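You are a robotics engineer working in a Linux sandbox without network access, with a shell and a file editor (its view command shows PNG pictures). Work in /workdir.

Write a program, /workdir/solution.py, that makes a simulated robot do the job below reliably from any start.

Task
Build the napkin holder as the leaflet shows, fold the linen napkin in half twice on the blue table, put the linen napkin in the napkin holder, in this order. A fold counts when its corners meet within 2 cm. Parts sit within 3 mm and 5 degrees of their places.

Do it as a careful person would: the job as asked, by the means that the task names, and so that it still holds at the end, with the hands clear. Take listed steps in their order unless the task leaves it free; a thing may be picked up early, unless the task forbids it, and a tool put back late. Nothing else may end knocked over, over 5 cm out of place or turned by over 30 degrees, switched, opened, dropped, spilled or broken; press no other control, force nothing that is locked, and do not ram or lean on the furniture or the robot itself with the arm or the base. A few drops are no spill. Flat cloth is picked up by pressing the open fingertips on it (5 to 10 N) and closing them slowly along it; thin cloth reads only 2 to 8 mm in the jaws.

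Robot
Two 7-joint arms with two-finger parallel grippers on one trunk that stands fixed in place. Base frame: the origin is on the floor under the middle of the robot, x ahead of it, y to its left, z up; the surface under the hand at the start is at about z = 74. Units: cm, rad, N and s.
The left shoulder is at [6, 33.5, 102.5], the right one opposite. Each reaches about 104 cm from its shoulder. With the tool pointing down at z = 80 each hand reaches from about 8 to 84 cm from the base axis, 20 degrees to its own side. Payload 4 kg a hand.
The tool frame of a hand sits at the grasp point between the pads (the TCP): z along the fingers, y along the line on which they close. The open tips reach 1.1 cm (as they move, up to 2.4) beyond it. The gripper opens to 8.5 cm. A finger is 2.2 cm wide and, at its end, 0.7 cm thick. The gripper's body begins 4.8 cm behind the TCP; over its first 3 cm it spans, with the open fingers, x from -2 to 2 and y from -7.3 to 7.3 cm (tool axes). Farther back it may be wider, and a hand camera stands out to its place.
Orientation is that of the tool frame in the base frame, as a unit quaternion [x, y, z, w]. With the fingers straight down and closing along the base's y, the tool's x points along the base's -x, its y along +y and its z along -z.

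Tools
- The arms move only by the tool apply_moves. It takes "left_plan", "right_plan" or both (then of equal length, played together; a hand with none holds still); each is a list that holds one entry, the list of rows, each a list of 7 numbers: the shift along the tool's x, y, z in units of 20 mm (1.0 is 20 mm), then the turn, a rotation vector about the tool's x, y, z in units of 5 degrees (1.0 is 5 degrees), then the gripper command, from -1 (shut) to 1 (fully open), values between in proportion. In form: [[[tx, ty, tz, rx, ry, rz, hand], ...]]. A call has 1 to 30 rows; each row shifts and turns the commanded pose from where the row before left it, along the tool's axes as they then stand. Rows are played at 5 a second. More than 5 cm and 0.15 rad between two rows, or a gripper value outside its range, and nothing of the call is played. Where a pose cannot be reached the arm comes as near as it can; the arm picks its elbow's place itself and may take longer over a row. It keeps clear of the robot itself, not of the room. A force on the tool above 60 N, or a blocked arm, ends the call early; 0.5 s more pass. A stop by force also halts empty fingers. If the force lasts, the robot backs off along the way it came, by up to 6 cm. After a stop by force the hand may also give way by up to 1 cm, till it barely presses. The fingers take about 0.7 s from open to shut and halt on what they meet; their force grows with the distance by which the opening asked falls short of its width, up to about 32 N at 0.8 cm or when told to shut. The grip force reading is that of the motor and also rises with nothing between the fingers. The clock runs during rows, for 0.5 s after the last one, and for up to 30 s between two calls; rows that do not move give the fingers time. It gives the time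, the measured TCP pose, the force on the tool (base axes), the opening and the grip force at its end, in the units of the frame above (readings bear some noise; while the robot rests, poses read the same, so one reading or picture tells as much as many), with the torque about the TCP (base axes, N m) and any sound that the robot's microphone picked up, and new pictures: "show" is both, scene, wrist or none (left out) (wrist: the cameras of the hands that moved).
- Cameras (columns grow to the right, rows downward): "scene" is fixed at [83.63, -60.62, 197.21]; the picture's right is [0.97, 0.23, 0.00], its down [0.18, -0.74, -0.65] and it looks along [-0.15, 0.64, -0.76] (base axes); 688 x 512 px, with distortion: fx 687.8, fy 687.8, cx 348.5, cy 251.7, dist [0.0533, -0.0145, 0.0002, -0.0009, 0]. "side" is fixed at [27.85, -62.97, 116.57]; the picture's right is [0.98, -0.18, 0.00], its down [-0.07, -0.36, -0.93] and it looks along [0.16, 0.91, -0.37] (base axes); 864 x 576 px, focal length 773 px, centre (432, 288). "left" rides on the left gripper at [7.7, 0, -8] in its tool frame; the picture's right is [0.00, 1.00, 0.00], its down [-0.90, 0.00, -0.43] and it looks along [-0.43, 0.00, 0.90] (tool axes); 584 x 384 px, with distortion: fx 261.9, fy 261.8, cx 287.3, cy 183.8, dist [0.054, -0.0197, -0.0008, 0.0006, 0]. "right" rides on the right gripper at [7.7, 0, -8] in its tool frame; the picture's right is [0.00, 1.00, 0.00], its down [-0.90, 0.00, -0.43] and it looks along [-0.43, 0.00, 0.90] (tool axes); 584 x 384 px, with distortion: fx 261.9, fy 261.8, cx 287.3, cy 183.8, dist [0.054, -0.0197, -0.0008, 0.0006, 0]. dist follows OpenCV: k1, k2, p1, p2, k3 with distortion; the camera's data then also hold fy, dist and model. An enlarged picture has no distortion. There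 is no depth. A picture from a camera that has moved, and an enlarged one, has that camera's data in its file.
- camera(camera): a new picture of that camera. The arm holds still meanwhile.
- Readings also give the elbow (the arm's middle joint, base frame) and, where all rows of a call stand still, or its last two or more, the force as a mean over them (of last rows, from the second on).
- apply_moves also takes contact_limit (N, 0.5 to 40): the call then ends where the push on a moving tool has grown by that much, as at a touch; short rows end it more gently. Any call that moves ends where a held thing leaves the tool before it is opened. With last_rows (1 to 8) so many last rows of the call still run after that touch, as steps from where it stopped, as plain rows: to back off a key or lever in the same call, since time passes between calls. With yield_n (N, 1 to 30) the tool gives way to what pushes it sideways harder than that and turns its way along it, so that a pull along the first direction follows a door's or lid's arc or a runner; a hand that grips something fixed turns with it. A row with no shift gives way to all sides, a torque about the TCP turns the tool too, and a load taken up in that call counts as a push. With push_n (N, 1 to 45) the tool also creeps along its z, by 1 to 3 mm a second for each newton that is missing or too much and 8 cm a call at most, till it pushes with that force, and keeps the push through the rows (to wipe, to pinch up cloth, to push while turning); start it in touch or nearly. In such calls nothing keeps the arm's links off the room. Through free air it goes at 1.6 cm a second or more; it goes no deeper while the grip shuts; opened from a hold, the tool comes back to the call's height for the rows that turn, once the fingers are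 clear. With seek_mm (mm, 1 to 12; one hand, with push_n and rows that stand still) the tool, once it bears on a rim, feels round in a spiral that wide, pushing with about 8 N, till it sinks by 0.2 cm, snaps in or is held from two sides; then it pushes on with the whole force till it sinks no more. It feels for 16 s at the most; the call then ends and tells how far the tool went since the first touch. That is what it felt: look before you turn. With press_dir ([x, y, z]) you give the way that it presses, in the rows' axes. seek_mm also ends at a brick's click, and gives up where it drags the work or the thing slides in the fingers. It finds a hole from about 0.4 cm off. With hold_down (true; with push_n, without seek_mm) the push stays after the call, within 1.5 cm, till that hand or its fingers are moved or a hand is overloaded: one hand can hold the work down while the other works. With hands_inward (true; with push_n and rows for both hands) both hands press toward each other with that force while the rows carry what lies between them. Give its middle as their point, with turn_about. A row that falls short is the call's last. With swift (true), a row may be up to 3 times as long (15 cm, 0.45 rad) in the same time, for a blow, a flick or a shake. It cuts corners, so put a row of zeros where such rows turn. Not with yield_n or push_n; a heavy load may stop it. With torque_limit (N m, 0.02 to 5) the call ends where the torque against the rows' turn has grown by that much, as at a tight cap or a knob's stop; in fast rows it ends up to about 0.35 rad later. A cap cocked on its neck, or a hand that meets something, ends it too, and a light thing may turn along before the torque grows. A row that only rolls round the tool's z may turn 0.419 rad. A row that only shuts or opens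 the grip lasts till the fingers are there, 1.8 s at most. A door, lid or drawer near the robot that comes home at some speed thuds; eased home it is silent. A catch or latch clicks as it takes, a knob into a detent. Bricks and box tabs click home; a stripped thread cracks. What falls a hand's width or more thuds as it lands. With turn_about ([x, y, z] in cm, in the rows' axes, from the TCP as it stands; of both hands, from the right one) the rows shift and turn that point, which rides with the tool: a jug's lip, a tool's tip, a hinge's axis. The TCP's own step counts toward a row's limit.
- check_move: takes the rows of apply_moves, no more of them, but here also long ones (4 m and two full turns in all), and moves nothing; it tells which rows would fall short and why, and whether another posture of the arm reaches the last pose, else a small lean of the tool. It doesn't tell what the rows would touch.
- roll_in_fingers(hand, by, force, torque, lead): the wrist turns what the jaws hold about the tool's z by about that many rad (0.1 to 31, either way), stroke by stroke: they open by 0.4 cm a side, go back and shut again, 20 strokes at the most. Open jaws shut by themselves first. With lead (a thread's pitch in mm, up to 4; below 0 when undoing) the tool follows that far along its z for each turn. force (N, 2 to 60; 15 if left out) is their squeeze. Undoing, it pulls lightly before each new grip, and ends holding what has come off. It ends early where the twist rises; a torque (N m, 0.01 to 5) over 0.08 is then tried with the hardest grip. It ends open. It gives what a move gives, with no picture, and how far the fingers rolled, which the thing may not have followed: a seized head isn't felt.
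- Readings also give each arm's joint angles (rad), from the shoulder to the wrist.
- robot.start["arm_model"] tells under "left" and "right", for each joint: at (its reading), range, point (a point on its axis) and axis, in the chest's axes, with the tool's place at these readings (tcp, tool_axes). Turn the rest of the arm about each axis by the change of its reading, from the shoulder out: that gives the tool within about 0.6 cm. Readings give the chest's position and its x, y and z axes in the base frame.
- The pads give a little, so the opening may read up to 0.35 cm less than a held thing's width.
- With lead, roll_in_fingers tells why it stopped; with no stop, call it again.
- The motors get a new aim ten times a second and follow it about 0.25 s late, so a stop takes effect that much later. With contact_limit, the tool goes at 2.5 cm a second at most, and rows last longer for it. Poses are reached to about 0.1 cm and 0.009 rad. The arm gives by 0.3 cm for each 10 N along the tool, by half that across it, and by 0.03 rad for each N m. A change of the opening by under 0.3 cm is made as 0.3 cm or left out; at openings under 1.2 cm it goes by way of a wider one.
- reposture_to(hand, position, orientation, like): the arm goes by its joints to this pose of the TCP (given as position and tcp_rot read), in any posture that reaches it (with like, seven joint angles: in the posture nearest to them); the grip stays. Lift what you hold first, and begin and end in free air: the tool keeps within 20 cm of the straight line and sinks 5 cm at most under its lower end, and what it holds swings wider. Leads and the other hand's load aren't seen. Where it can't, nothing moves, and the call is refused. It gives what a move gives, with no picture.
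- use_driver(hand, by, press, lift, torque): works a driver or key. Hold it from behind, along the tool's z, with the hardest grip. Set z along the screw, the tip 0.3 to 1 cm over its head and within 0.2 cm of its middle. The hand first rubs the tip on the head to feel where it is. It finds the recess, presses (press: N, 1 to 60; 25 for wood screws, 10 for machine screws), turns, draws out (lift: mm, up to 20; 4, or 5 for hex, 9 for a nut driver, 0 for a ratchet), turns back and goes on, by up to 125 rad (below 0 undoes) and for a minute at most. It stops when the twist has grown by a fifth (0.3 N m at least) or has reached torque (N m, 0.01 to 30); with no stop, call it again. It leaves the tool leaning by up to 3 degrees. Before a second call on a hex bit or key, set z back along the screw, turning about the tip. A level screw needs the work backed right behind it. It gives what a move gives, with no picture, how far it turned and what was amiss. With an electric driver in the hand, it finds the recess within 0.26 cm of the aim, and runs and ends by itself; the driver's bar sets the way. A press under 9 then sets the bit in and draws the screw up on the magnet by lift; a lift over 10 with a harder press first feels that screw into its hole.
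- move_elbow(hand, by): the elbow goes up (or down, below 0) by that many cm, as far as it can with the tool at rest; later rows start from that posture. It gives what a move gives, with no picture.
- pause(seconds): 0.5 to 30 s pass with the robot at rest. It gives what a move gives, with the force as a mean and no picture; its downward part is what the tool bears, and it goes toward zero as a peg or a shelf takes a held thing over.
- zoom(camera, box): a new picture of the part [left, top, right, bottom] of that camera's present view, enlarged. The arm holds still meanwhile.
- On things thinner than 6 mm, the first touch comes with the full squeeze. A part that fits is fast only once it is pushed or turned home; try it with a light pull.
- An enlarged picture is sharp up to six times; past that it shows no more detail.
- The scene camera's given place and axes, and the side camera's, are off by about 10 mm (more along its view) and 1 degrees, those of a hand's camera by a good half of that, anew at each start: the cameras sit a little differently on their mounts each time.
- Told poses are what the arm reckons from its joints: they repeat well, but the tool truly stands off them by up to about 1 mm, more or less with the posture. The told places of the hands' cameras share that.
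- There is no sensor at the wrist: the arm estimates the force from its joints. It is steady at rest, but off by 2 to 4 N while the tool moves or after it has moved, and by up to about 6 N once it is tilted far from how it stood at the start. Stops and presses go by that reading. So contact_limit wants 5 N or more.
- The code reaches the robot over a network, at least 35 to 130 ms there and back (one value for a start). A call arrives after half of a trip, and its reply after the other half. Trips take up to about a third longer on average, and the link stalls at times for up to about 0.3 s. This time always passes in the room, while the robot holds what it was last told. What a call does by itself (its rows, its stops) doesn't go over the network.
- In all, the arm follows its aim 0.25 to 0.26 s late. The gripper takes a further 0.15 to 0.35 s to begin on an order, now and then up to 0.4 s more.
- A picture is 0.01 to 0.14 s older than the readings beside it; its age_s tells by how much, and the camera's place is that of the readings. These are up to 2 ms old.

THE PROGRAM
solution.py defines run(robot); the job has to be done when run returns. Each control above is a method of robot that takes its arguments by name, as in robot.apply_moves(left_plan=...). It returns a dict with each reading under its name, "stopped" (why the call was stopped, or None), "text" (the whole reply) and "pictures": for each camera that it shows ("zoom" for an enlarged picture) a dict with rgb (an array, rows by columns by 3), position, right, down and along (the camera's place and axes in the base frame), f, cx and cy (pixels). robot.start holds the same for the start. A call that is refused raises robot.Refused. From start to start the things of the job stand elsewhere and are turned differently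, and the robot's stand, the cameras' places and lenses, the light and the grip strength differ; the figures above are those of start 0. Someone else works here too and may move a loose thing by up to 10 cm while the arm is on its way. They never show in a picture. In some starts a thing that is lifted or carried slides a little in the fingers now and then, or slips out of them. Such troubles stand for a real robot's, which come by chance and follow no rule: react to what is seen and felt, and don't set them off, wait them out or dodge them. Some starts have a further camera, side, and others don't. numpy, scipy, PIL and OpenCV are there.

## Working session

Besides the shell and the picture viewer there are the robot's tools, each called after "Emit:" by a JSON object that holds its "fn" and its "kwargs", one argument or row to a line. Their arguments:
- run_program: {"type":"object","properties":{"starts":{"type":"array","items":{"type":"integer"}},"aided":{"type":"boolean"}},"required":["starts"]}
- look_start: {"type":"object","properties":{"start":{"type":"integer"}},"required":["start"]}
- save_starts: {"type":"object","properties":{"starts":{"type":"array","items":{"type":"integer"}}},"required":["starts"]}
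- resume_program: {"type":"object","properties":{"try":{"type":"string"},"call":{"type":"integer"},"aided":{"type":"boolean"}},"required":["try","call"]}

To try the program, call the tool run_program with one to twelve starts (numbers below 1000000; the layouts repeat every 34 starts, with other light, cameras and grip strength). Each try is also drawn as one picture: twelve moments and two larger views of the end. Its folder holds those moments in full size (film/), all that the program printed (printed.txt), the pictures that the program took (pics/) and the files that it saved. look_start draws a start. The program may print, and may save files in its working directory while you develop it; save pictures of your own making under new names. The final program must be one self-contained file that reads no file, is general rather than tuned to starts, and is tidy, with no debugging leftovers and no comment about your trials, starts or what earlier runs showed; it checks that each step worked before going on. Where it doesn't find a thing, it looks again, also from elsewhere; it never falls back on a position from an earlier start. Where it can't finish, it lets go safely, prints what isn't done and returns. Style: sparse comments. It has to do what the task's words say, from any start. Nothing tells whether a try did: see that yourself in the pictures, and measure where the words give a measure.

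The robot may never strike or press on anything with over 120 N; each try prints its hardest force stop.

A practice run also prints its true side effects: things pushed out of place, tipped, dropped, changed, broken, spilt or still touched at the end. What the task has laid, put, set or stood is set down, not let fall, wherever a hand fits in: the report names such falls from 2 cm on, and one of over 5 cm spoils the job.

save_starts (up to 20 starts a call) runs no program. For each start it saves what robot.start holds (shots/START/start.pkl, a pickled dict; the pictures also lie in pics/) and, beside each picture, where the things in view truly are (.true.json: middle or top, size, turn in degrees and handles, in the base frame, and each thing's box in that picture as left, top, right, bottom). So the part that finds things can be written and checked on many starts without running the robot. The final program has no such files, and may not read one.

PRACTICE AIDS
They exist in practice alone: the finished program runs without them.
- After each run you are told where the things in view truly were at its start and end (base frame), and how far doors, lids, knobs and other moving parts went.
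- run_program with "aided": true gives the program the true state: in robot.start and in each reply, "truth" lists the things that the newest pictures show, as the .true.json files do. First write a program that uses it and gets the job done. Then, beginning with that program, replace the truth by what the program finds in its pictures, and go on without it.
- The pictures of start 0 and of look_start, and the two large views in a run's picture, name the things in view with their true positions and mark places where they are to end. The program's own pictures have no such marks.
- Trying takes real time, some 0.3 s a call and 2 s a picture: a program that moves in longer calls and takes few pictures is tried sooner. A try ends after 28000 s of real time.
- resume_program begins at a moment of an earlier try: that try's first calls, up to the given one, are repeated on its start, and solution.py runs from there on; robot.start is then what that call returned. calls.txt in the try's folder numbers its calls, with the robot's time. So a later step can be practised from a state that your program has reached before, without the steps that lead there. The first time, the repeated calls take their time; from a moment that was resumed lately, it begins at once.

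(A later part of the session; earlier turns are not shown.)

```bash
cd /workdir && cat src/build.py
```

```text
ASIDE = np.array([26.0, -34.0, 108.0]), down(-2.5)


def hand_points(p, R, width, dense=False):
    """Points on the fingers, the gripper's body, the camera and the wrist."""
    y, tip = width / 2, tip_reach(width)
    half = [(x, y + dy, tip - dz) for x in (-1.1, 0, 1.1) for dy, dz in ((0, 0), (0.7, 0), (0.9, 1.5), (1.2, 3.2))]
    half += [(x, b, z) for x in (-2, 2) for b, z in ((y + 3.6, tip - 5), (6.3 + width / 8.5, -5.5), (6.3 + width / 8.5, -7.8))]
    half += [(10.5, 3, -7), (10.5, 3, -12), (5, 3, -6.5)] + [(x, b, z) for x, b in ((6, 0), (4, 4), (0, 6), (-4, 4), (-6, 0)) for z in (-14, -22)]
    if dense:
        half += [(x, b, z) for x in (-2, 2) for b in (1, 2.5, 4, 5.5) for z in (-4, -5.5, -7, -8.5)]
        half += [(x, b, z) for x, b in ((-4, 0), (-3.5, 2), (-2.5, 4)) for z in np.arange(-18, -9, 1.5)]
    return p + np.array(half + [(x, -b, z) for x, b, z in half]) @ R.T


class Builder:
    """Puts the slats and posts into the base with the left hand."""

    def __init__(self, rig):
        self.rig, self.arm = rig, rig.left
        self.base = self.room = self.held = self.origin = self.open = None
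        self.loose, self.filled, self.uncovered = [], [], False
        self.chance = np.random.default_rng(0)

    def free_sockets(self, size):
        return [s for s in (GROOVES if size is SLAT else HOLES) if s not in self.filled]

    def seat(self, socket):
        size, sunk = (POST, 1.2) if all(socket) else (SLAT, 0.9)
        centre = self.base.points(at(socket, (BASE[2] + size[2]) / 2 - sunk))
        return Box(size, centre, self.base.axes @ turn(UP, 0 if socket[1] else math.pi / 2))

    def seated(self):
        return [self.seat(s) for s in self.filled]

    def view_from(self, arm, p, yaw, tilt=(0, 0)):
        rise = [(at(arm.p, 92), None)] if arm.p[2] < 90 else []
        arm.width = 8.5 if arm.p[2] >= 90 else arm.width
        arm.via(rise + [(p, down(yaw, tilt))])
        return arm.look()

    def circle(self, arm, centre, yaws):
        """Views of the base from different sides, heights and leans."""
        plan = zip(yaws, (96, 101, 95, 99), (6, -6, 7, -7), (0.0, -0.25, 0.1, -0.15))
        return [self.view_from(arm, at(centre + perp(heading(yaw)) * side - heading(yaw) * lean * 20, z), yaw, heading(yaw) * lean) for yaw, z, side, lean in plan]

    def survey(self):
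        stations = [((50, 26, 102), -4.7), ((56, 45, 104), -3.1), ((48, 72, 102), -1.5), ((42, 58, 102), -0.1), ((44, 38, 102), -0.7)]
        if dist(self.arm.p, stations[0][0]) > dist(self.arm.p, stations[-2][0]):
            stations.reverse()
        return [self.view_from(self.arm, p, yaw) for p, yaw in stations]

    def get_bearings(self):
        left, right = self.rig.left, self.rig.right
        first = [right.look()]
        for p, yaw in (((40, 10, 108), -0.1), ((50, -2, 108), -4.4), (None, None)):
            self.base = spot_base(first)
            if self.base or p is None:
                break
            first.append(self.view_from(right, p, yaw))
        if not self.base:
            raise Trouble("the holder's base was not found")
        centre = self.base.centre[:2]
        theirs = first + self.circle(right, centre, (-0.2, -1.4, -2.5, -3.4))
        right.go(*ASIDE)
        survey = self.survey()
        ours = self.circle(left, centre, (-4.7, -3.6, -2.4, -1.4))
        self.base, fixes, share = calibrate([ours + survey, theirs], spot_base(ours[-2:] + theirs[-2:]) or self.base)
        dbg('cal', self, share, fixes)
        if share < 0.6:
            raise Trouble("the cameras could not be checked against the base")
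        left.fix, right.fix = fixes
        self.room = Room(survey + ours + theirs)
        self.find_parts(survey)

    def find_parts(self, views):
        grid = self.room.grid
        allowed = self.room.top & ~grid.fill(self.base.footprint(), 0.3)
        blue = np.any([(m < -0.5) & ok for m, ok in (grid.seen(v, v.thing, TABLE) for v in views)], 0)
        self.loose, self.open = [], grid.depth(allowed & blue)
        for size in (SLAT, POST):
            if self.free_sockets(size):
                for box in spot_parts(grid, views, allowed, size, np.eye(3))[:len(self.free_sockets(size))]:
                    self.loose.append(box)
                    allowed &= ~grid.fill(box.footprint(), 0.8)
        dbg('parts', self)

    def find_base(self, views):
        before, rough = self.base, spot_base(views)
        if rough:
            self.base = rough.shifted((0, 0, wrap(rough.yaw - before.yaw, QUARTER) - (rough.yaw - before.yaw)))
            if self.refit_base(views, (10, 5, 3, 2)):
                return True
        self.base = before
        return self.refit_base(views)

    def refit_base(self, views, spans=(5, 3, 2)):
        hidden = self.seated() + ([self.held_box()] if self.held else [])
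        sockets = self.free_sockets(SLAT) + self.free_sockets(POST)
        base, share = fit(self.base.shifted, np.array([1, 1, 0.05]), lambda b, span: base_edges(views, b, span, sockets, hidden), spans)
        dbg('base', self, base, share)
        if share > 0.6:
            self.base = base
        return share > 0.6

    def held_box(self, held=None):
        held, p, R = held or self.held, self.arm.p, self.arm.R
        return Box(held.size, p + R @ held.centre, R @ held.axes)

    @staticmethod
    def tool_for(held, box):
        R = box.axes @ held.axes.T
        return box.centre - R @ held.centre, R

    def cost(self, held, box, width, others, least=-0.35):
        """How awkward it is to hold the box there with this grasp; infinite where it cannot be done."""
        p, R = self.tool_for(held, box)
        stretch, room = self.arm.stretch(p + 4 * UP, R), self.arm.wrist_room(p, R)
        points = hand_points(p, R, width)
        body = points[np.linalg.norm(points - p, axis=1) > 7]
        gap = min([self.room.leaflet_gap(points).min() - 1, body[:, 2].min() - TABLE - 1.5] + [o.gap(points).min() for o in others])
        bend = max(self.arm.bend(q, R) for q in (p + UP * 6, p - R[:, 2] * 7))
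        if not -44 < stretch < 0.5 or room < 0.4 or gap < least or bend > 1.97 or p[0] - WRIST * R[0, 2] < 13:
            return math.inf
        return max(0, stretch + 2) * 0.4 + 4 * max(0, 0.5 - gap) + 2 * max(0, 0.8 - room)

    def goals(self, held):
        """The seats that this grasp can fill, with their cost."""
        out, turns = [], 2 if held.size is SLAT else 4
        for socket in self.free_sockets(held.size):
            for k in range(turns):
                goal = self.seat(socket).shifted((0, 0, 2 * math.pi * k / turns))
                out.append((self.cost(held, Box(goal.size, goal.centre + UP * 0.8, goal.axes), goal.size[1] + 0.8, self.seated()), socket, goal))
        return [g for g in out if g[0] < math.inf]

    def plan(self, parts):
        """The part and the grasp that are easiest to take and to put in."""
        options = []
        for part in parts:
            slat = part.size is SLAT
            others = [o for o in self.loose if o is not part] + self.seated() + [self.base]
            for shift in (2.0, 3.5, 5.0, 6.5) if slat else (0.0,):
                for lean in (0, 0.15, -0.15, 0.3, -0.3, 0.45, -0.45):
                    R = down(math.pi, (lean, 0))
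                    p = np.array([shift, 0, part.size[2] / 2 - 1.55]) - R[:, 2] * tip_reach(part.size[1])
                    held = Box(part.size, -R.T @ p, R.T)
                    goals = self.goals(held)
                    for k in range(0, 4, 2 if slat else 1):
                        box = part.shifted((0, 0, k * math.pi / 2))
                        take = self.cost(held, box, part.size[1] + 1.6, others) + 3 * abs(lean) + 0.1 * shift
                        roll = self.arm.unwound(*self.tool_for(held, box))
                        for put, socket, goal in goals:
                            swing = abs(self.arm.unwound(*self.tool_for(held, goal)) - roll)
                            options.append((take + put + 0.1 * swing, part, box, held))
        best = min(options, key=lambda o: o[0], default=(math.inf,))
        return best[1:] if best[0] < math.inf else None

    def travel(self, p, R):
        """Goes over everything on the table, and turns only well away from the leaflet."""
        arm, z = self.arm, max(p[2], 86)
        limit = self.room.foot[0] - (14 if self.held and self.held.size is SLAT else 4)
        start, end = (np.array([min(q[0], limit), q[1], z]) for q in (arm.p, p))
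        return arm.via([(at(arm.p, max(arm.p[2], z)), None), (start, None), (end, R), (at(p, z), R), (p, R)], level=True)

    def arrive(self, p, R):
        for _ in range(3):
            self.arm.go(p, R, step=2.5)
            if dist(self.arm.p, p) < 0.07 and np.linalg.norm(rotvec(self.arm.R.T @ R)) < 0.008:
                break

    def take(self, part, box, held):
        arm, width = self.arm, part.size[1]
        others = [o for o in self.loose if o is not part]
        p, R = self.tool_for(held, box)
        arm.width = width + 3
        self.travel(p + UP * 6.5, R)
        for _ in range(2):
            found, share = settle([arm.look()], box, (12, 6, 3, 2), others)
            dbg('part', self, found, share)
            if share < 0.6:
                return False
            shift, box = dist(found.centre, box.centre), found
            p, R = self.tool_for(held, box)
            if shift < 0.6:
                break
            arm.go(p + UP * 6.5, R)
        arm.go(p + UP * 2.2, R, width=width + 1.6)
        if arm.go(p, R, step=0.6, contact_limit=8):
            arm.go(p + UP * 8)
            return False
        arm.grip(0)
        self.loose.remove(part)
        if abs(arm.opening - width) > 0.3:
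            arm.grip(width + 1.6)
            arm.go(p + UP * 8)
            return False
        R = arm.R
        self.held = Box(part.size, R.T @ (box.centre - arm.p), R.T @ box.axes)
        self.origin = box
        arm.go(arm.p + UP * 7.5, step=2.5)
        dbg('lifted', self)
        return True

    def holding(self):
        if self.held and abs(self.arm.opening - self.held.size[1]) > 0.35:
            self.held = None
        return self.held is not None

    def put_in(self):
        arm = self.arm
        for _ in range(3):
            goals = self.goals(self.held) if self.holding() else []
            if not goals:
                return False
            roll = arm.unwound(arm.p, arm.R)
            _, socket, goal = min(goals, key=lambda g: g[0] + 0.1 * abs(arm.unwound(*self.tool_for(self.held, g[2])) - roll))
            p, R = self.tool_for(self.held, goal)
            aside = at(unit(self.base.centre[:2] - goal.centre[:2]) * 4 + unit(R[:2, 0]) * 3, 0) if goal.size is SLAT else 0
            self.travel(p + UP * 7 + aside, R)
            if not self.holding():
                return False
            yaw = goal.yaw - self.base.yaw
            if self.refit_base([arm.look()]):
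                goal = self.seat(socket)
                return self.insert(socket, goal.shifted((0, 0, self.base.yaw + yaw - goal.yaw)))
            arm.go(at(self.base.centre * 0.6 + arm.p * 0.4, 102))
            self.find_base([arm.look()])
        return False

    def insert(self, socket, goal):
        arm = self.arm
        p, R = self.tool_for(self.held, goal)
        sunk = BASE_TOP - goal.centre[2] + goal.size[2] / 2
        arm.go(p + UP * 7, R)
        self.arrive(p + UP * 3.2, R)
        dbg('hover', self, goal)
        if not self.holding():
            return False
        arm.via([(p + UP * (sunk + 0.3), R)] + [(p + UP * z, R) for z in np.arange(sunk + 0.1, -0.2, -0.21)], step=0.45, contact_limit=12)
        dbg('seek', self, goal)
        if arm.p[2] - p[2] > sunk - 0.35 and self.holding():
            arm.push(10, seek_mm=3.5)
            dbg('seek', self, goal)
        if arm.p[2] - p[2] > sunk - 0.3 or not self.holding():
            arm.go(p + UP * 7, step=2)
            return False
        return self.press_home(socket, self.held_box(), goal)

    def press_home(self, socket, part, goal):
        """Lets go, and presses with the shut fingertips, whose height then tells whether the part is home."""
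        arm, R = self.arm, self.arm.R
        arm.go(arm.p + UP * 0.1, width=goal.size[1] + 0.9)
        self.held = None
        lowest = R[:, 2] * tip_reach(0) + R[:, 0] * np.clip(-R[2, 0] * 8, -0.9, 0.9)
        p = at(part.centre, goal.centre[2] + goal.size[2] / 2) - lowest
        arm.via([(arm.p + UP * 3.2, None), (p + UP * 2.2, R)])
        arm.go(p + UP * 1.4, R, width=0)
        arm.go(p - UP * 0.9, R, step=0.3, contact_limit=7)
        arm.push(20)
        proud = arm.p[2] - p[2]
        dbg('press', self, goal, proud)
        arm.go(arm.p + UP * 5)
        if abs(proud) < 0.3:
            self.filled.append(socket)
        return abs(proud) < 0.3

    def set_down(self, box):
        arm = self.arm
        p, R = self.tool_for(self.held, box)
        self.travel(p + UP * 7.5, R)
        arm.go(p + UP * 3, R)
        arm.go(p - UP * 0.6, R, step=0.4, contact_limit=9)
        arm.grip(box.size[1] + 1.6, rows=3)
        self.held = None
        arm.go(arm.p + UP * 7)
        self.loose.append(box)

    def slide_base(self, offset, moves):
        """Pushes on the base's left side with the open fingertips, this far from its middle, through these level moves."""
        arm, base = self.arm, self.base
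        skew = wrap(base.yaw, QUARTER)
        R, out = down(skew - QUARTER), at(heading(skew + QUARTER), 0)
        p = at(base.centre[:2] + heading(skew) * offset, TABLE + 0.6 + tip_reach(8.5)) + out * (BASE[1] / 2 + 1.2)
        held = Box(BASE, R.T @ (base.centre - p), R.T @ base.axes)
        arm.width = 8.5
        self.travel(p + out * 2.3 + UP * 8, R)
        arm.go(p + out * 2.3, R, step=2)
        arm.via([(p, R)] + [self.tool_for(held, base.shifted(move)) for move in moves], step=0.8, spin=0.04)
        dbg('pushed', self, offset, moves[-1], arm.force)
        arm.via([(arm.p + (0, 1.5, z), None) for z in (0, 12)])
        for yaw in (-1.6, -2.6, -0.9):
            if self.find_base([self.view_from(arm, at(base.centre[:2] + moves[-1][:2], 102), yaw)]):
                return
        raise Trouble("the holder was not found again")

    def make_room(self):
        """Sets the holder square at the table's right edge, so that the right hand can work beside it."""
        for _ in range(3):
            skew, corners = wrap(self.base.yaw, QUARTER), self.base.footprint()
            room = corners[:, 1].min() - self.room.right - 0.8
            shift = min(corners[:, 1].max() - 17, room)
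            if abs(skew) > 0.17 and room > -2:
                lever = heading(skew) * math.copysign(9.4, skew)
                self.slide_base(math.copysign(7.5, skew), [at(spun(lever, a) - lever, a) for a in -skew * np.linspace(0.2, 1, 5)])
            elif shift > 1.5:
                self.slide_base(0, [np.array([0, -shift, -skew * min(1, shift / 4)])])
            else:
                return

    def build(self):
        self.get_bearings()
        for _ in range(22):
            size = SLAT if self.free_sockets(SLAT) else POST
            if not self.free_sockets(size):
                return
            plan = self.plan([b for b in self.loose if b.size is size])
            taken = plan and self.take(*plan)
            if not (taken and self.put_in()):
                dbg('failed', self)
                if self.holding():
                    self.set_down(self.origin)
                self.recover(size, plan[0] if plan and not taken else None)
        raise Trouble("the holder is not complete")

    def recover(self, size, missed):
        """Looks at everything again, and brings out a part that has fallen, stands awkwardly or is hidden."""
        views = self.survey() + self.circle(self.arm, self.base.centre[:2], (-4.7, -3.6, -2.4, -1.4))
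        self.find_base(views[-4:])
        self.find_parts(views)
        ours, known = [b for b in self.loose if b.size is size], self.loose + self.seated()
        lacking = len(ours) < len(self.free_sockets(size))
        score, stray = spot_stray(self.room, views, size, self.base, known, self.arm.shoulder) if lacking else (0, None)
        awkward = [b for b in ours if missed and dist(b.centre, missed.centre) < 1] if self.plan(ours) else ours
        # A doubtful sighting is tried only when a look under the napkin has brought nothing.
        if score > (0.72 if self.uncovered and not ours else 0.96):
            self.uncovered = False
            Rescuer(self).rescue(stray, views)
        elif awkward:
            self.loose.remove(awkward[0])
            Rescuer(self).rescue(awkward[0], views)
        elif not ours:
            self.uncovered = True
            Folder(self).move_aside()
            self.find_parts(self.survey())


def grip_height(height, lean):
    """Where a fingertip that leans by this much takes a thing of this height."""
    return max(min(height - 1.55, 0.7 * height), 0.25 + 1.1 * math.sin(lean))


class Rescuer:
    """Stands a fallen part up on a free spot of the table, a quarter turn at a time; a slat goes by way of its end."""

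    def __init__(self, builder):
        self.builder, self.arm, self.room = builder, builder.arm, builder.room
        self.others = builder.loose + builder.seated() + [builder.base]

    def grasps(self, box, tip_over):
        """The cost, the grasp, the opening and the part's axes afterwards for the best way to take it at each lean."""
        best, height = {}, box.size[box.up]
        for across, along in itertools.permutations({0, 1, 2} - {box.up}):
            width, length = box.size[across], box.size[along]
            if width > 5 or tip_over and length < 3:
                continue
            leans = (0, 0.3) if not tip_over else (0.67, 0.8, 0.9) if box.size is POST else (1.1, 1.25) if height > 20 else (0.35, 0.5)
            for sense, flip, lean, lift, play in itertools.product((1, -1), (0, math.pi), leans, (0, 0.4), (3.6, 2.4, 1.2)):
                way = box.axes[:, along] * sense
                R = down(angle_of(way) + flip, way[:2] * lean)
                axes = turn(np.cross(UP, way), QUARTER * tip_over) @ box.axes
                for shift in [length / 2 - grip_height(length, QUARTER - lean)] if tip_over else (0, length / 7, length / 3.5):
                    p = box.centre + way * shift + UP * (grip_height(height, lean) + lift - height / 2) - R[:, 2] * tip_reach(width)
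                    held = Box(box.size, R.T @ (box.centre - p), R.T @ box.axes)
                    cost = self.builder.cost(held, box, width + play, self.others, 0.15) + 3 * lift - 0.5 * play + 0.2 * width
                    # A little chance keeps a grasp that failed from being chosen again and again.
                    cost += self.builder.chance.uniform(0, 0.8) + (0 if tip_over else 2 * lean + 3 * shift / length)
                    if cost < best.get((flip, lean), [math.inf])[0]:
                        best[flip, lean] = cost, held, width + play, axes
        return list(best.values())

    def plan(self, box, tip_over):
        """A grasp and a free spot from which the part can be taken again."""
        builder, grid, options = self.builder, self.room.grid, []
        spots = grid.xy[::15, ::15].reshape(-1, 2)
        spots = spots[(spots[:, 0] < self.room.foot[0] - 11) & (np.abs(np.linalg.norm(spots - self.arm.shoulder[:2], axis=1) - 45) < 13)]
        for take, held, opening, axes in self.grasps(box, tip_over):
            for xy, yaw in itertools.product(spots[np.argsort(-grid.value(builder.open, spots))[:20]], np.arange(18) * math.pi / 9):
                goal = Box(box.size, at(xy, 0), turn(UP, yaw) @ axes).resting(TABLE)
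                space = grid.value(builder.open, goal.spine()).min()
                if space > 2.5:
                    cost = take + builder.cost(held, goal, opening, self.others) + 0.5 * max(0, 8 - space) + 0.02 * dist(xy, box.centre[:2])
                    options.append((cost, held, opening, goal))
        for cost, held, opening, goal in sorted(options, key=lambda o: o[0])[:60]:
            if cost < math.inf and (builder.plan([goal.upright()]) if goal.up == 2 else len(self.grasps(goal, True)) > 1):
                return held, opening, goal
        return None

    def rise(self, z):
        self.arm.via([(self.arm.p + UP * 6, None)] * bool(self.builder.held) + [within(self.arm, at(self.arm.p, z), down(split(self.arm.R)[0]))], level=True)

    def ferry(self, p, R, z):
        """Travels high, and with the hand upright meanwhile."""
        self.rise(max(z, self.arm.p[2]))
        self.builder.travel(*within(self.arm, at(p, z), down(split(R)[0])))
        self.arm.via([(p, R)], 3, level=True)

    def move(self, box, tip_over, held, opening, goal):
        """Takes the part and sets it down at the goal; tells whether that worked, or gives None if the fingers did not get around it."""
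        builder, arm = self.builder, self.arm
        p, R = builder.tool_for(held, box)
        z = 103 if tip_over and box.size is SLAT else 92
        dbg('shift', builder, tip_over, box.centre, goal.centre, opening, split(R), split(builder.tool_for(held, goal)[1]))
        arm.width = opening
        self.ferry(p - R[:, 2] * 7, R, z)
        arm.go(p - R[:, 2] * 3.5, R)
        if arm.go(p, R, step=0.6, contact_limit=8):
            arm.go(arm.p + UP * 0.2)
        done = None
        if dist(arm.p, p) < (0.4 if tip_over else 0.8):
            arm.grip(0, rows=5)
            arm.grip(0)
            dbg('lifted', builder)
            width = arm.opening
            if width > 0.8:
                builder.held = Box(box.size, R.T @ (box.centre - arm.p), R.T @ box.axes)
                p, R = builder.tool_for(builder.held, goal)
                self.ferry(p + UP * 5, R, z)
                arm.go(p + UP * (1 if tip_over else 2.5), R, step=2)
                arm.go(p - UP * 1.5, R, step=0.3, contact_limit=8)
                done = abs(arm.opening - np.abs(held.axes[1]) @ box.size) < 0.35
            dbg('lifted', builder)
            builder.held = None
            arm.grip(min(max(width, 1.2) + 2, opening), rows=6)
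        arm.go(arm.p - arm.R[:, 2] * 7, step=2)
        self.rise(z)
        return done

    def nudge(self, box):
        """Drags a hemmed-in part into the open, with the shut fingertips on its top."""
        arm, room = self.arm, self.room
        walls = [o for o in self.others if o.corners()[:, 2].max() > box.corners()[:, 2].min() + 0.8]

        def space(shift):
            moved = box.spine() + at(shift, 0)
            gaps = [o.gap(moved - at(shift, 0) * t).min() for o in walls for t in (0, 0.5)]
            return np.sum(np.minimum(gaps, 4)) + 9 * room.grid.value(room.top, moved).min() - 0.1 * dist(moved[7, :2], (room.near + 18, 35))
        shift = at(max((heading(a) * 4 for a in np.arange(16) * math.pi / 8), key=space), 0)
        spot = at(box.centre + shift * 0.06, box.centre[2] + box.size[box.up] / 2)
        along = angle_of(box.spine()[-1] - box.centre)
        poses = [pinch_pose(arm, spot, along + flip, 0) for flip in (0, math.pi)]
        p, R = max(poses, key=lambda pose: arm.wrist_room(*pose))
        dbg('nudge', self.builder, box.centre, shift)
        arm.width = 0
        self.ferry(p + UP * 5, R, 90)
        arm.go(p + UP * 1.2, R)
        arm.go(p - UP, R, step=0.3, contact_limit=6)
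        arm.rig.play({arm: [(arm.p + shift * t, R, 0) for t in np.r_[0, 0, np.linspace(0, 1, 12)]]}, push_n=6, press_dir=[*map(float, -R[2])])
        arm.go(arm.p + UP * 6)

    def rescue(self, box, views):
        bottom = box.centre[2] - box.size[box.up] / 2
        on_table = bottom < TABLE + 0.5 and all(o.gap(box.resting(TABLE).spine()).min() > 0.5 for o in self.others)
        box = box.resting(TABLE if on_table else BASE_TOP if abs(bottom - BASE_TOP) < 0.5 else max(bottom, TABLE))
        if on_table and box.up != 2:
            box = settle(views, box, (3, 2), self.others[:-1])[0]
        for _ in range(2):
            plan = on_table and box.up != 2 and self.plan(box, True)
            tip_over, plan = bool(plan), plan or self.plan(box, False)
            done = self.move(box, tip_over, *plan) if plan else None
            if done is None and box.size[box.up] < 5:
                self.nudge(box)
            if done and plan[-1].up == 2:
                self.builder.loose.append(plan[-1].upright())
            if not (done and tip_over and plan[-1].up == 0):
                return
            box = plan[-1]
```

```bash
cd /workdir && ls; ls runs 2>/dev/null | tail -5; cat sumry.py; cat rl.py; cat t10.py
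```

```text
__pycache__
crop.py
drops.py
ed.py
exp.py
exp_047.py
exp_cycle.py
exp_drop.py
exp_full.py
exp_reach.py
exp_tuft.py
explib.py
fold_047.py
fold_old.py
keep.py
last.py
lib.py
log.txt
mk.sh
mock.py
mont.py
pics
res.py
rl.py
rooms.pkl
runs
seen.py
shots
solution.py
spairs.py
src
src_bak_059
src_bak_060
start0
states.pkl
sumry.py
t1.py
t10.py
t11.py
t12.py
t13.py
t14.py
t15.py
t16.py
t17.py
t18.py
t19.py
t2.py
t20.py
t21.py
t3.py
t4.py
t5.py
t6.py
t7.py
t8.py
t9.py
tl.py
undef.py
v
060_start118
060_start121
060_start125
060_start129
060_start133
import sys,re,glob
run=sys.argv[1]; mode=sys.argv[2] if len(sys.argv)>2 else 'f'
for d in sorted(glob.glob(f'runs/{run}_start*'),key=lambda d:int(d.split('start')[1])):
    L=open(d+'/log.txt').read().split('\n'); s=d.split('start')[1]
    head=' '.join(l.split(' Fri')[0].split(' Sat')[0][:26] for l in L if l.startswith(('variant','lane')))
    if mode=='s':
        o=[]
        for l in L:
            m=re.match(r'\[(\d+)s c(\d+) v(\d+)\] (\S+) ?(.*)',l)
            if m:
                t,r=m[4],m[5]
                if t=='seen': o.append(f"v{m[3]}:{float(r.split()[1]):.2f}")
                elif t=='round': o.append('D' if int(r) else 'S')
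                elif t=='mishap': o.append('!'+r.replace('the napkin was ','')[:9]+r[r.rfind(' w '):].replace(' w ','/').replace(' ','/'))
                elif t=='sweep': o.append('~'+r.split(',')[0][1:])
                elif t=='flat': o.append('FLAT')
                elif t=='end': o.append('END')
            elif 'TEXT' in l: o.append('T'+l.split()[1][0]+''.join(re.findall(r'joint (\d)',l)))
            elif 'Trouble:' in l or 'Error' in l: o.append(l[-30:])
        print(s,head,' '.join(o))
    else:
        print('==',s,head); pin=''
        for l in L:
            m=re.match(r'\[(\d+)s c(\d+) v(\d+)\] (\S+) ?(.*)',l)
            if not m: continue
            t,r=m[4],m[5]
            if t=='pinched': pin='pin '+' '.join(f'{a}/{b}' for a,b in re.findall(r'lean (\S+) F \S+ w (\S+)',r))
            if t=='unjam': pin+=' U'+r
            k=re.search(r'F[12] .*',r)
            if k and t in('hung','seen','end'):
                sz=re.search(r'size (\S+ \S+)',r); kk=re.sub(r' +',' ',k[0]).replace('[ ','[').replace(' ]',']')
                if 'F1' in kk: kk=kk.split(' z ')[0]
                else: kk=kk.split(' z ')[0] if t=='hung' else kk.split(' top')[0]
                if t=='hung' and 'F1' in kk: continue
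                print(f' c{m[2]} v{m[3]}',t,sz[1] if sz else pin if t=='hung' else '',kk)
import sys,re
for d in sys.argv[1:]:
    print('==',d); L=open(f'runs/{d}/log.txt').read().split('\n'); n=0; prev=''
    for l in L:
        n=n+1 if l.startswith('   stray') else 0
        if n>2: continue
        l=re.sub(r'array\(|\)|np.float64\(','',l); l=re.sub(r'(\d\.\d\d)\d+',r'\1',l); l=re.sub(r' +',' ',l); l=re.sub(r' c\d+ ',' ',l)
        if ' parts ' in l: print(l.split('parts')[0],'parts',l.count('21.2['),l.count('2.0['))
        elif 'lifted' in l:
            if 'shift' in prev or prev=='L1': print('   ',l.split('p=')[1].split(' gf')[0]); prev='L1' if 'shift' in prev else ''; continue
        elif re.search('DROP|stray|TRUE|shift|TEXT|Error|LONG|seen|pinched',l) or 'STOP' in l and 'sank' not in l: print(l[:150])
        elif 'press' in l and abs(float(l.split('press ')[1].split()[0]))>0.25: print(l[:30])
        elif re.search(r'\] (part|base) 0\.[0-5]',l): print(l[:60])
        if 'STOP' not in l and 'TEXT' not in l: prev=l
exec(open('mock.py').read())
for k in range(24):
    rig,b=setup(k); VERBOSE=k==0
    base=b.base; skew=wrap(base.yaw,QUARTER); base=base.shifted((0,0,-skew)); c=base.footprint(); sh=min(c[:,1].max()-17,c[:,1].min()-b.room.right-0.8); b.base=base.shifted((0,-max(sh,0),0))
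    f=Folder(b); worst={}
    play=rig.play
    def spy(paths,**kw):
        name=[x.name for x in traceback.extract_stack() if x.name in ('slide','scoop','fold_twice','lay_in','drop_flaps')]
        for a,ps in paths.items():
            for p,R,w in ps:
                key=name[0][:4]+(name[-1][:4] if len(name)>1 else '')+a.name[0] if name else 'x'; worst[key]=round(min(worst.get(key,99),f.clearance((p,R),w)),1)
        return play(paths,**kw)
    rig.play=spy; y=f.lane+2.5
    for a in f.hands: a.go(*tip_pose(a,(f.near+15,35 if a is f.left else 0,95),-2))
    f.see=lambda *a,**k: rect(f,(f.near+(L-(4.1 if L>20 else 5.8))/2+0.4,y+9),L-(4.1 if L>20 else 5.8),18.3)
    L=35.5; f.fold_twice(rect(f,(f.near+19.5,y+9),36.2,18.3))
    L=17.75; f.lay_in(rect(f,(f.near+23,y+9),18.4,18.3))
    print(k,round(rig.last['t']),round(f.near,1),round(f.lane,1),b.base.centre[:2].round(1),{k:float(v) for k,v in worst.items() if v<1.5})
```

```bash
cd /workdir && python3 sumry.py 060 s; for s in 105 112 118 125; do echo == $s; grep -n -A40 '\] flat' runs/060_start$s/log.txt | grep -E 'took|seen|stowed|mishap|corner|pinched' | cut -c1-260 | head -22; done
```

```text
102 lane 43.9416561126709 46.7 lane 43.93493461608887 46. lane 43.950618743896484 46 lane 43.99499702453613 46. lane 43.53681945800781 46. lane 43.53737258911133 46. lane 43.53177452087402 46. lane 43.519174575805664 46 lane 43.54012680053711 46. lane 43.54067802429199 46. lane 43.53870391845703 46. lane 43.52805137634277 46. lane 43.55999755859375 46. lane 43.52107620239258 46. lane 43.523664474487305 46 v44:0.24 v60:0.21 v76:0.17 v92:0.17 v117:0.17 v133:0.15 v149:0.13 v165:0.13 v181:0.14 v197:0.13 v213:0.12 v229:0.12 v245:0.12 v261:0.11 v277:0.11
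105 lane 21.06188201904297 34. lane 26.925750732421875 34 lane 26.92473030090332 34. Tr4 Tr4 Tr4 v32:0.23 S v39:0.41 v41:0.37 S v47:0.43 v49:0.79 D v51:0.86 D v53:0.92 v56:0.51 v57:0.45 v61:0.26 v63:0.16
107 lane 23.387454986572266 34 lane 23.528133392333984 34 lane 23.493350982666016 34 Tr4 Tr4 Tr4 v31:0.19 S v37:0.45 v39:0.98 v42:0.52 v43:0.45 v47:0.25 v49:0.16
110 lane 34.304534912109375 29 lane 25.429452896118164 29 lane 25.942367553710938 29 lane 25.953121185302734 29 lane 25.893434524536133 29 lane 25.89763641357422 29. lane 25.902456283569336 29 v36:0.31 v46:0.17 S v51:0.44 v53:0.35 S v59:0.50 v61:0.57 S !not carri/0.0/4.03 v64:0.57 D v66:0.89 v69:0.50 v70:0.43 v74:0.23 !the secon/8.51/3.19 v77:0.24 S v84:0.44 !not carri/0.0/0.19 v87:0.49 D v89:0.84 D v91:0.92 v94:0.52 v95:0.45 v99:0.26 v101:0.16 !the napki/3.15/8.47 Tl6
112 lane 22.385652542114258 29 lane 22.896488189697266 29 lane 22.89629364013672 29. v51:0.20 S v57:0.41 v59:0.81 D v61:0.88 v64:0.51 v65:0.44 v69:0.26 v71:0.16
114 lane 29.59134864807129 29. v40:0.24 S v46:0.41 v48:0.81 S v54:0.42 v56:0.69 D v58:0.83 D v60:0.86 S v65:0.49 v67:0.69 D v69:0.67 S v77:0.46 v79:0.64 S v85:0.75 v87:0.83 D
116 lane 27.20472526550293 29. lane 28.452434539794922 29 lane 28.42055892944336 29. lane 28.510093688964844 29 lane 28.48410987854004 29. v30:0.24 S v36:0.38 v38:0.33 S v44:0.56 v46:0.95 D v49:0.32 S v55:0.35 v57:0.83 S v64:0.42 !not carri/0.04/0.2 v67:0.19 S v73:0.26 v75:0.88 D !not carri/0.16/0.0 v78:0.85 D v80:0.88 v83:0.51 v84:0.44 v88:0.25 v90:0.16
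118 lane 22.83809471130371 29. lane 22.625690460205078 29 lane 22.635446548461914 29 v33:0.28 S v43:0.64 v45:0.44 S v52:0.62 v54:0.67 D v56:0.91 v59:0.51 v60:0.44 v64:0.26 v66:0.16
121 lane 24.507455825805664 29 lane 24.667423248291016 29 lane 24.63788604736328 29. v49:0.21 S v56:0.36 v58:0.86 D v60:0.91 v63:0.51 v64:0.43 v68:0.26 v70:0.16 Tr4 !a call wa/0.38/0.32 v75:0.18 S v81:0.41 v83:0.61 S v89:0.41 v91:0.69 D v93:0.71 S v98:0.45
125 lane 22.944801330566406 34 lane 22.994720458984375 34 lane 23.032642364501953 34 v30:0.26 S v36:0.51 v38:0.73 D v40:0.87 D v42:0.92 v45:0.50 v46:0.43 v50:0.26 v52:0.16
129 lane 34.74212646484375 24. lane 34.76567077636719 24. lane 34.66680145263672 24. v29:0.24 S v35:0.57 v37:0.64 D v39:0.91 D v41:0.92 Tr !not carri/0.2/0.2 v46:0.26 S v53:0.42 v55:0.82 S v60:0.55 v62:0.83 D v64:0.91 Tl !not carri/0.2/0.2 Tr v69:0.39 S v76:0.24 v78:0.30 S v85:0.40
133 lane 26.577404022216797 24 lane 28.495515823364258 24 lane 28.297975540161133 24 lane 28.498804092407227 24 Tr4 Tr4 v40:0.22 S v46:0.50 v48:0.59 D !a pinch c/0.0/0.2 v51:0.59 D !not carri/0.2/0.0 v54:0.61 D v56:0.86 D v58:0.90 D v60:0.88 v63:0.51 Tl4 v64:0.46 Tl4 v65:0.46 Tl4 v66:0.46 Tl4 v67:0.46 Tl4 v68:0.46 Tl4 v69:0.46 !the napki/8.51/2.12 v72:0.46 S v78:0.35 v80:0.86 D
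== 105
== 112
== 118
== 125
```

```bash
cd /workdir && cat mock.py; cat t17.py; cat seen.py; cat ed.py
```

```text
import sys,pickle,os
os.makedirs('/tmp/mock',exist_ok=True); src=open('solution.py').read(); rooms=pickle.load(open('rooms.pkl','rb')); os.chdir('/tmp/mock')
exec(src)
VERBOSE=False
class Fake:
    def __init__(s):
        s.start={'t':0,'text':'','stopped':None}
        for n,p in (('left',[41,45,109]),('right',[37,0,107])):
            s.start.update({n+'_position':p,n+'_tcp_rot':Rot.from_matrix(down(-2)).as_quat(),n+'_ft_force':[0,0,0],n+'_gripper_width':8.5,n+'_grip_force':0,n+'_joint angles':[0]*7})
        s.s=dict(s.start); s.least=0.3
    def apply_moves(s,**kw):
        for n in ('left','right'):
            if n+'_plan' in kw:
                rows=kw[n+'_plan'][0]; assert 1<=len(rows)<=30
                p=np.array(s.s[n+'_position'],float); R=Rot.from_quat(s.s[n+'_tcp_rot']).as_matrix()
                for r in rows:
                    r=np.array(r); assert np.linalg.norm(r[:3])*2<=5.001 and np.linalg.norm(r[3:6])*math.radians(5)<=0.1501,r
                    p=p+R@r[:3]*2; R=R@Rot.from_rotvec(r[3:6]*math.radians(5)).as_matrix()
                s.s.update({n+'_position':p,n+'_tcp_rot':Rot.from_matrix(R).as_quat(),n+'_gripper_width':max((r[6]+1)*4.25,s.least)})
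                a=Arm(None,n); s.s[n+'_joint angles']=[0]*6+[(a.unwound(p,R)-a.plane(p,R)+math.pi)*a.roll_sign]
        s.s['t']+=len(rows)*0.2+0.6
        if 'right_position' in s.s:
            g=apart(*[(np.array(s.s[n+'_position'],float),Rot.from_quat(s.s[n+'_tcp_rot']).as_matrix()) for n in ('left','right')])
            if g<1 and VERBOSE: print('apart',round(g,1),[x.name+':'+str(x.lineno) for x in traceback.extract_stack()[-7:-4]])
        return dict(s.s)
    def pause(s,seconds): return dict(s.s)
def setup(k):
    d,(rd,T)=list(rooms.items())[k]
    room=Room.__new__(Room); room.__dict__.update(rd); room.grid=Grid((14, -22), (96, 112), 0.3); room.near=round((room.near-4.5)/5)*5+4.5
    rig=Rig(Fake()); b=Builder(rig); b.room=room; b.base=Box(BASE,T['centre'],turn(UP,math.radians(T['yaw']))); b.filled=GROOVES+HOLES
    return rig,b
def rect(f,c,l,w):
    return Outline(f.grid,f.grid.fill(np.array(c)+np.array([(-l,-w),(l,-w),(l,w),(-l,w)])/2),f.table|True)
Arm.look=lambda s:None
import sys,pickle,glob,re
exec(open('src/base.py').read()+open('src/vision.py').read()+open('src/parts.py').read()+open('src/cloth.py').read())
np.set_printoptions(precision=2,suppress=True,linewidth=200)
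def load(d,k,V):
    v=V[k]; pic=dict(v['pic']); pic['rgb']=cv2.imread(f'{d}/v{k:03d}.png')[...,::-1]; return View(pic,v['fix'],v['opening'])
if __name__=='__main__':
    d='runs/047_start3'; V=pickle.load(open(d+'/views.pkl','rb')); v=load(d,44,V)
    for r in range(174,196,1): print(r,v.rgb[r,290],round(float(v.warm[r,290]),2),end=' | ')
    print()
    seen=set()
    for d in sorted(glob.glob('runs/0[45]*_start*')):
        s=d.split('start')[1]
        if s in seen: continue
        try: V=pickle.load(open(d+'/views.pkl','rb'))
        except: continue
        W,N=[],[]
        for k in range(min(len(V),16)):
            T=V[k]['truth'] or []
            b=[t for t in T if t['name']=='napkin holder' and 'centre' in t]; n=[t for t in T if t['name']=='linen napkin' and 'own_corners' in t]
            v=load(d,k,V); img=cv2.GaussianBlur(v.rgb.astype(np.float32),(0,0),0.7)
            if b and V[k]['arm']=='left':
                g=np.stack(np.meshgrid(np.arange(-9,9,.5),np.arange(-9,9,.5)),-1).reshape(-1,2); P=Box(BASE,b[0]['centre'],turn(UP,math.radians(b[0]['yaw']))).points(np.c_[g,np.full(len(g),.9)])
                uv=v.project(P); ok=v.sample(v.free,uv)>.99; W.append(v.sample(img,uv)[ok])
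            if n and 'centre' in n[0] and V[k]['arm']=='left':
                g=np.stack(np.meshgrid(np.arange(-3,3,.3),np.arange(-3,3,.3)),-1).reshape(-1,2); P=np.c_[g+n[0]['centre'][:2],np.full(len(g),75)]
                uv=v.project(P); ok=v.sample(v.free,uv)>.99; N.append(v.sample(img,uv)[ok])
        if not W or not N: continue
        seen.add(s); W,N=np.concatenate(W),np.concatenate(N)
        f=lambda c:(c[:,1]-c[:,2])/(c[:,1]+c[:,2]+12); g=lambda c:(c[:,0]-2*c[:,1]+c[:,2])/(c.sum(1)+12)
        print(s,'wood',np.percentile(f(W),[1,50,99]),np.percentile(g(W),[1,50]),int(np.median(W.sum(1))),'nap',np.percentile(f(N),[3,20,50]),np.percentile(g(N),[50,80,97]),int(np.median(N.sum(1))))
import sys,pickle,re,cv2,numpy as np
sys.path.insert(0,'.')
exec(open('src/base.py').read()+open('src/vision.py').read())
# usage: seen.py out cols run:start[:v,v..] ...
tiles=[]
for spec in sys.argv[3:]:
    p=spec.split(':'); d=f'runs/{p[0]}_start{p[1]}'
    V=pickle.load(open(d+'/views.pkl','rb'))
    ks=[int(k) for k in p[2].split(',')] if len(p)>2 else [k for k,v in enumerate(V) if 'outline' in v]
    for k in ks:
        v=V[k]; pic=dict(v['pic']); pic['rgb']=cv2.imread(f'{d}/v{k:03d}.png')[...,::-1]
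        view=View(pic,v['fix'],v['opening']); c=v['outline'].mean(0) if 'outline' in v else np.array([55,45])
        g=Grid(c-25,c+25,0.25); im=g.seen(view,np.ascontiguousarray(view.rgb[...,::-1]),74.2)[0].copy()
        for t in v['truth'] or []:
            if t['name']=='linen napkin' and 'own_corners' in t:
                for n,q in enumerate(t['own_corners']):
                    i,j=g.index(q); cv2.circle(im,(int(j),int(i)),3,[(0,0,255),(0,255,0),(255,0,255),(255,255,0)][n],-1)
        im=np.ascontiguousarray(im[::-1,::-1]); cv2.putText(im,f'{p[1]} v{k}',(2,12),0,0.45,(255,255,255),1); tiles.append(im[:200,:200])
n=int(sys.argv[2]); tiles+=[np.zeros_like(tiles[0])]*(-len(tiles)%n)
cv2.imwrite(sys.argv[1],np.vstack([np.hstack(tiles[i:i+n]) for i in range(0,len(tiles),n)]))
def sub(f,a,b,n=1):
    f='src/'+f+'.py'; s=open(f).read(); assert s.count(a)==n,(f,a,s.count(a)); open(f,'w').write(s.replace(a,b))
def between(f,a,b,new):
    f='src/'+f+'.py'; s=open(f).read(); i=s.index(a); j=s.index(b,i+1) if b else len(s); open(f,'w').write(s[:i]+new+s[j:])
```

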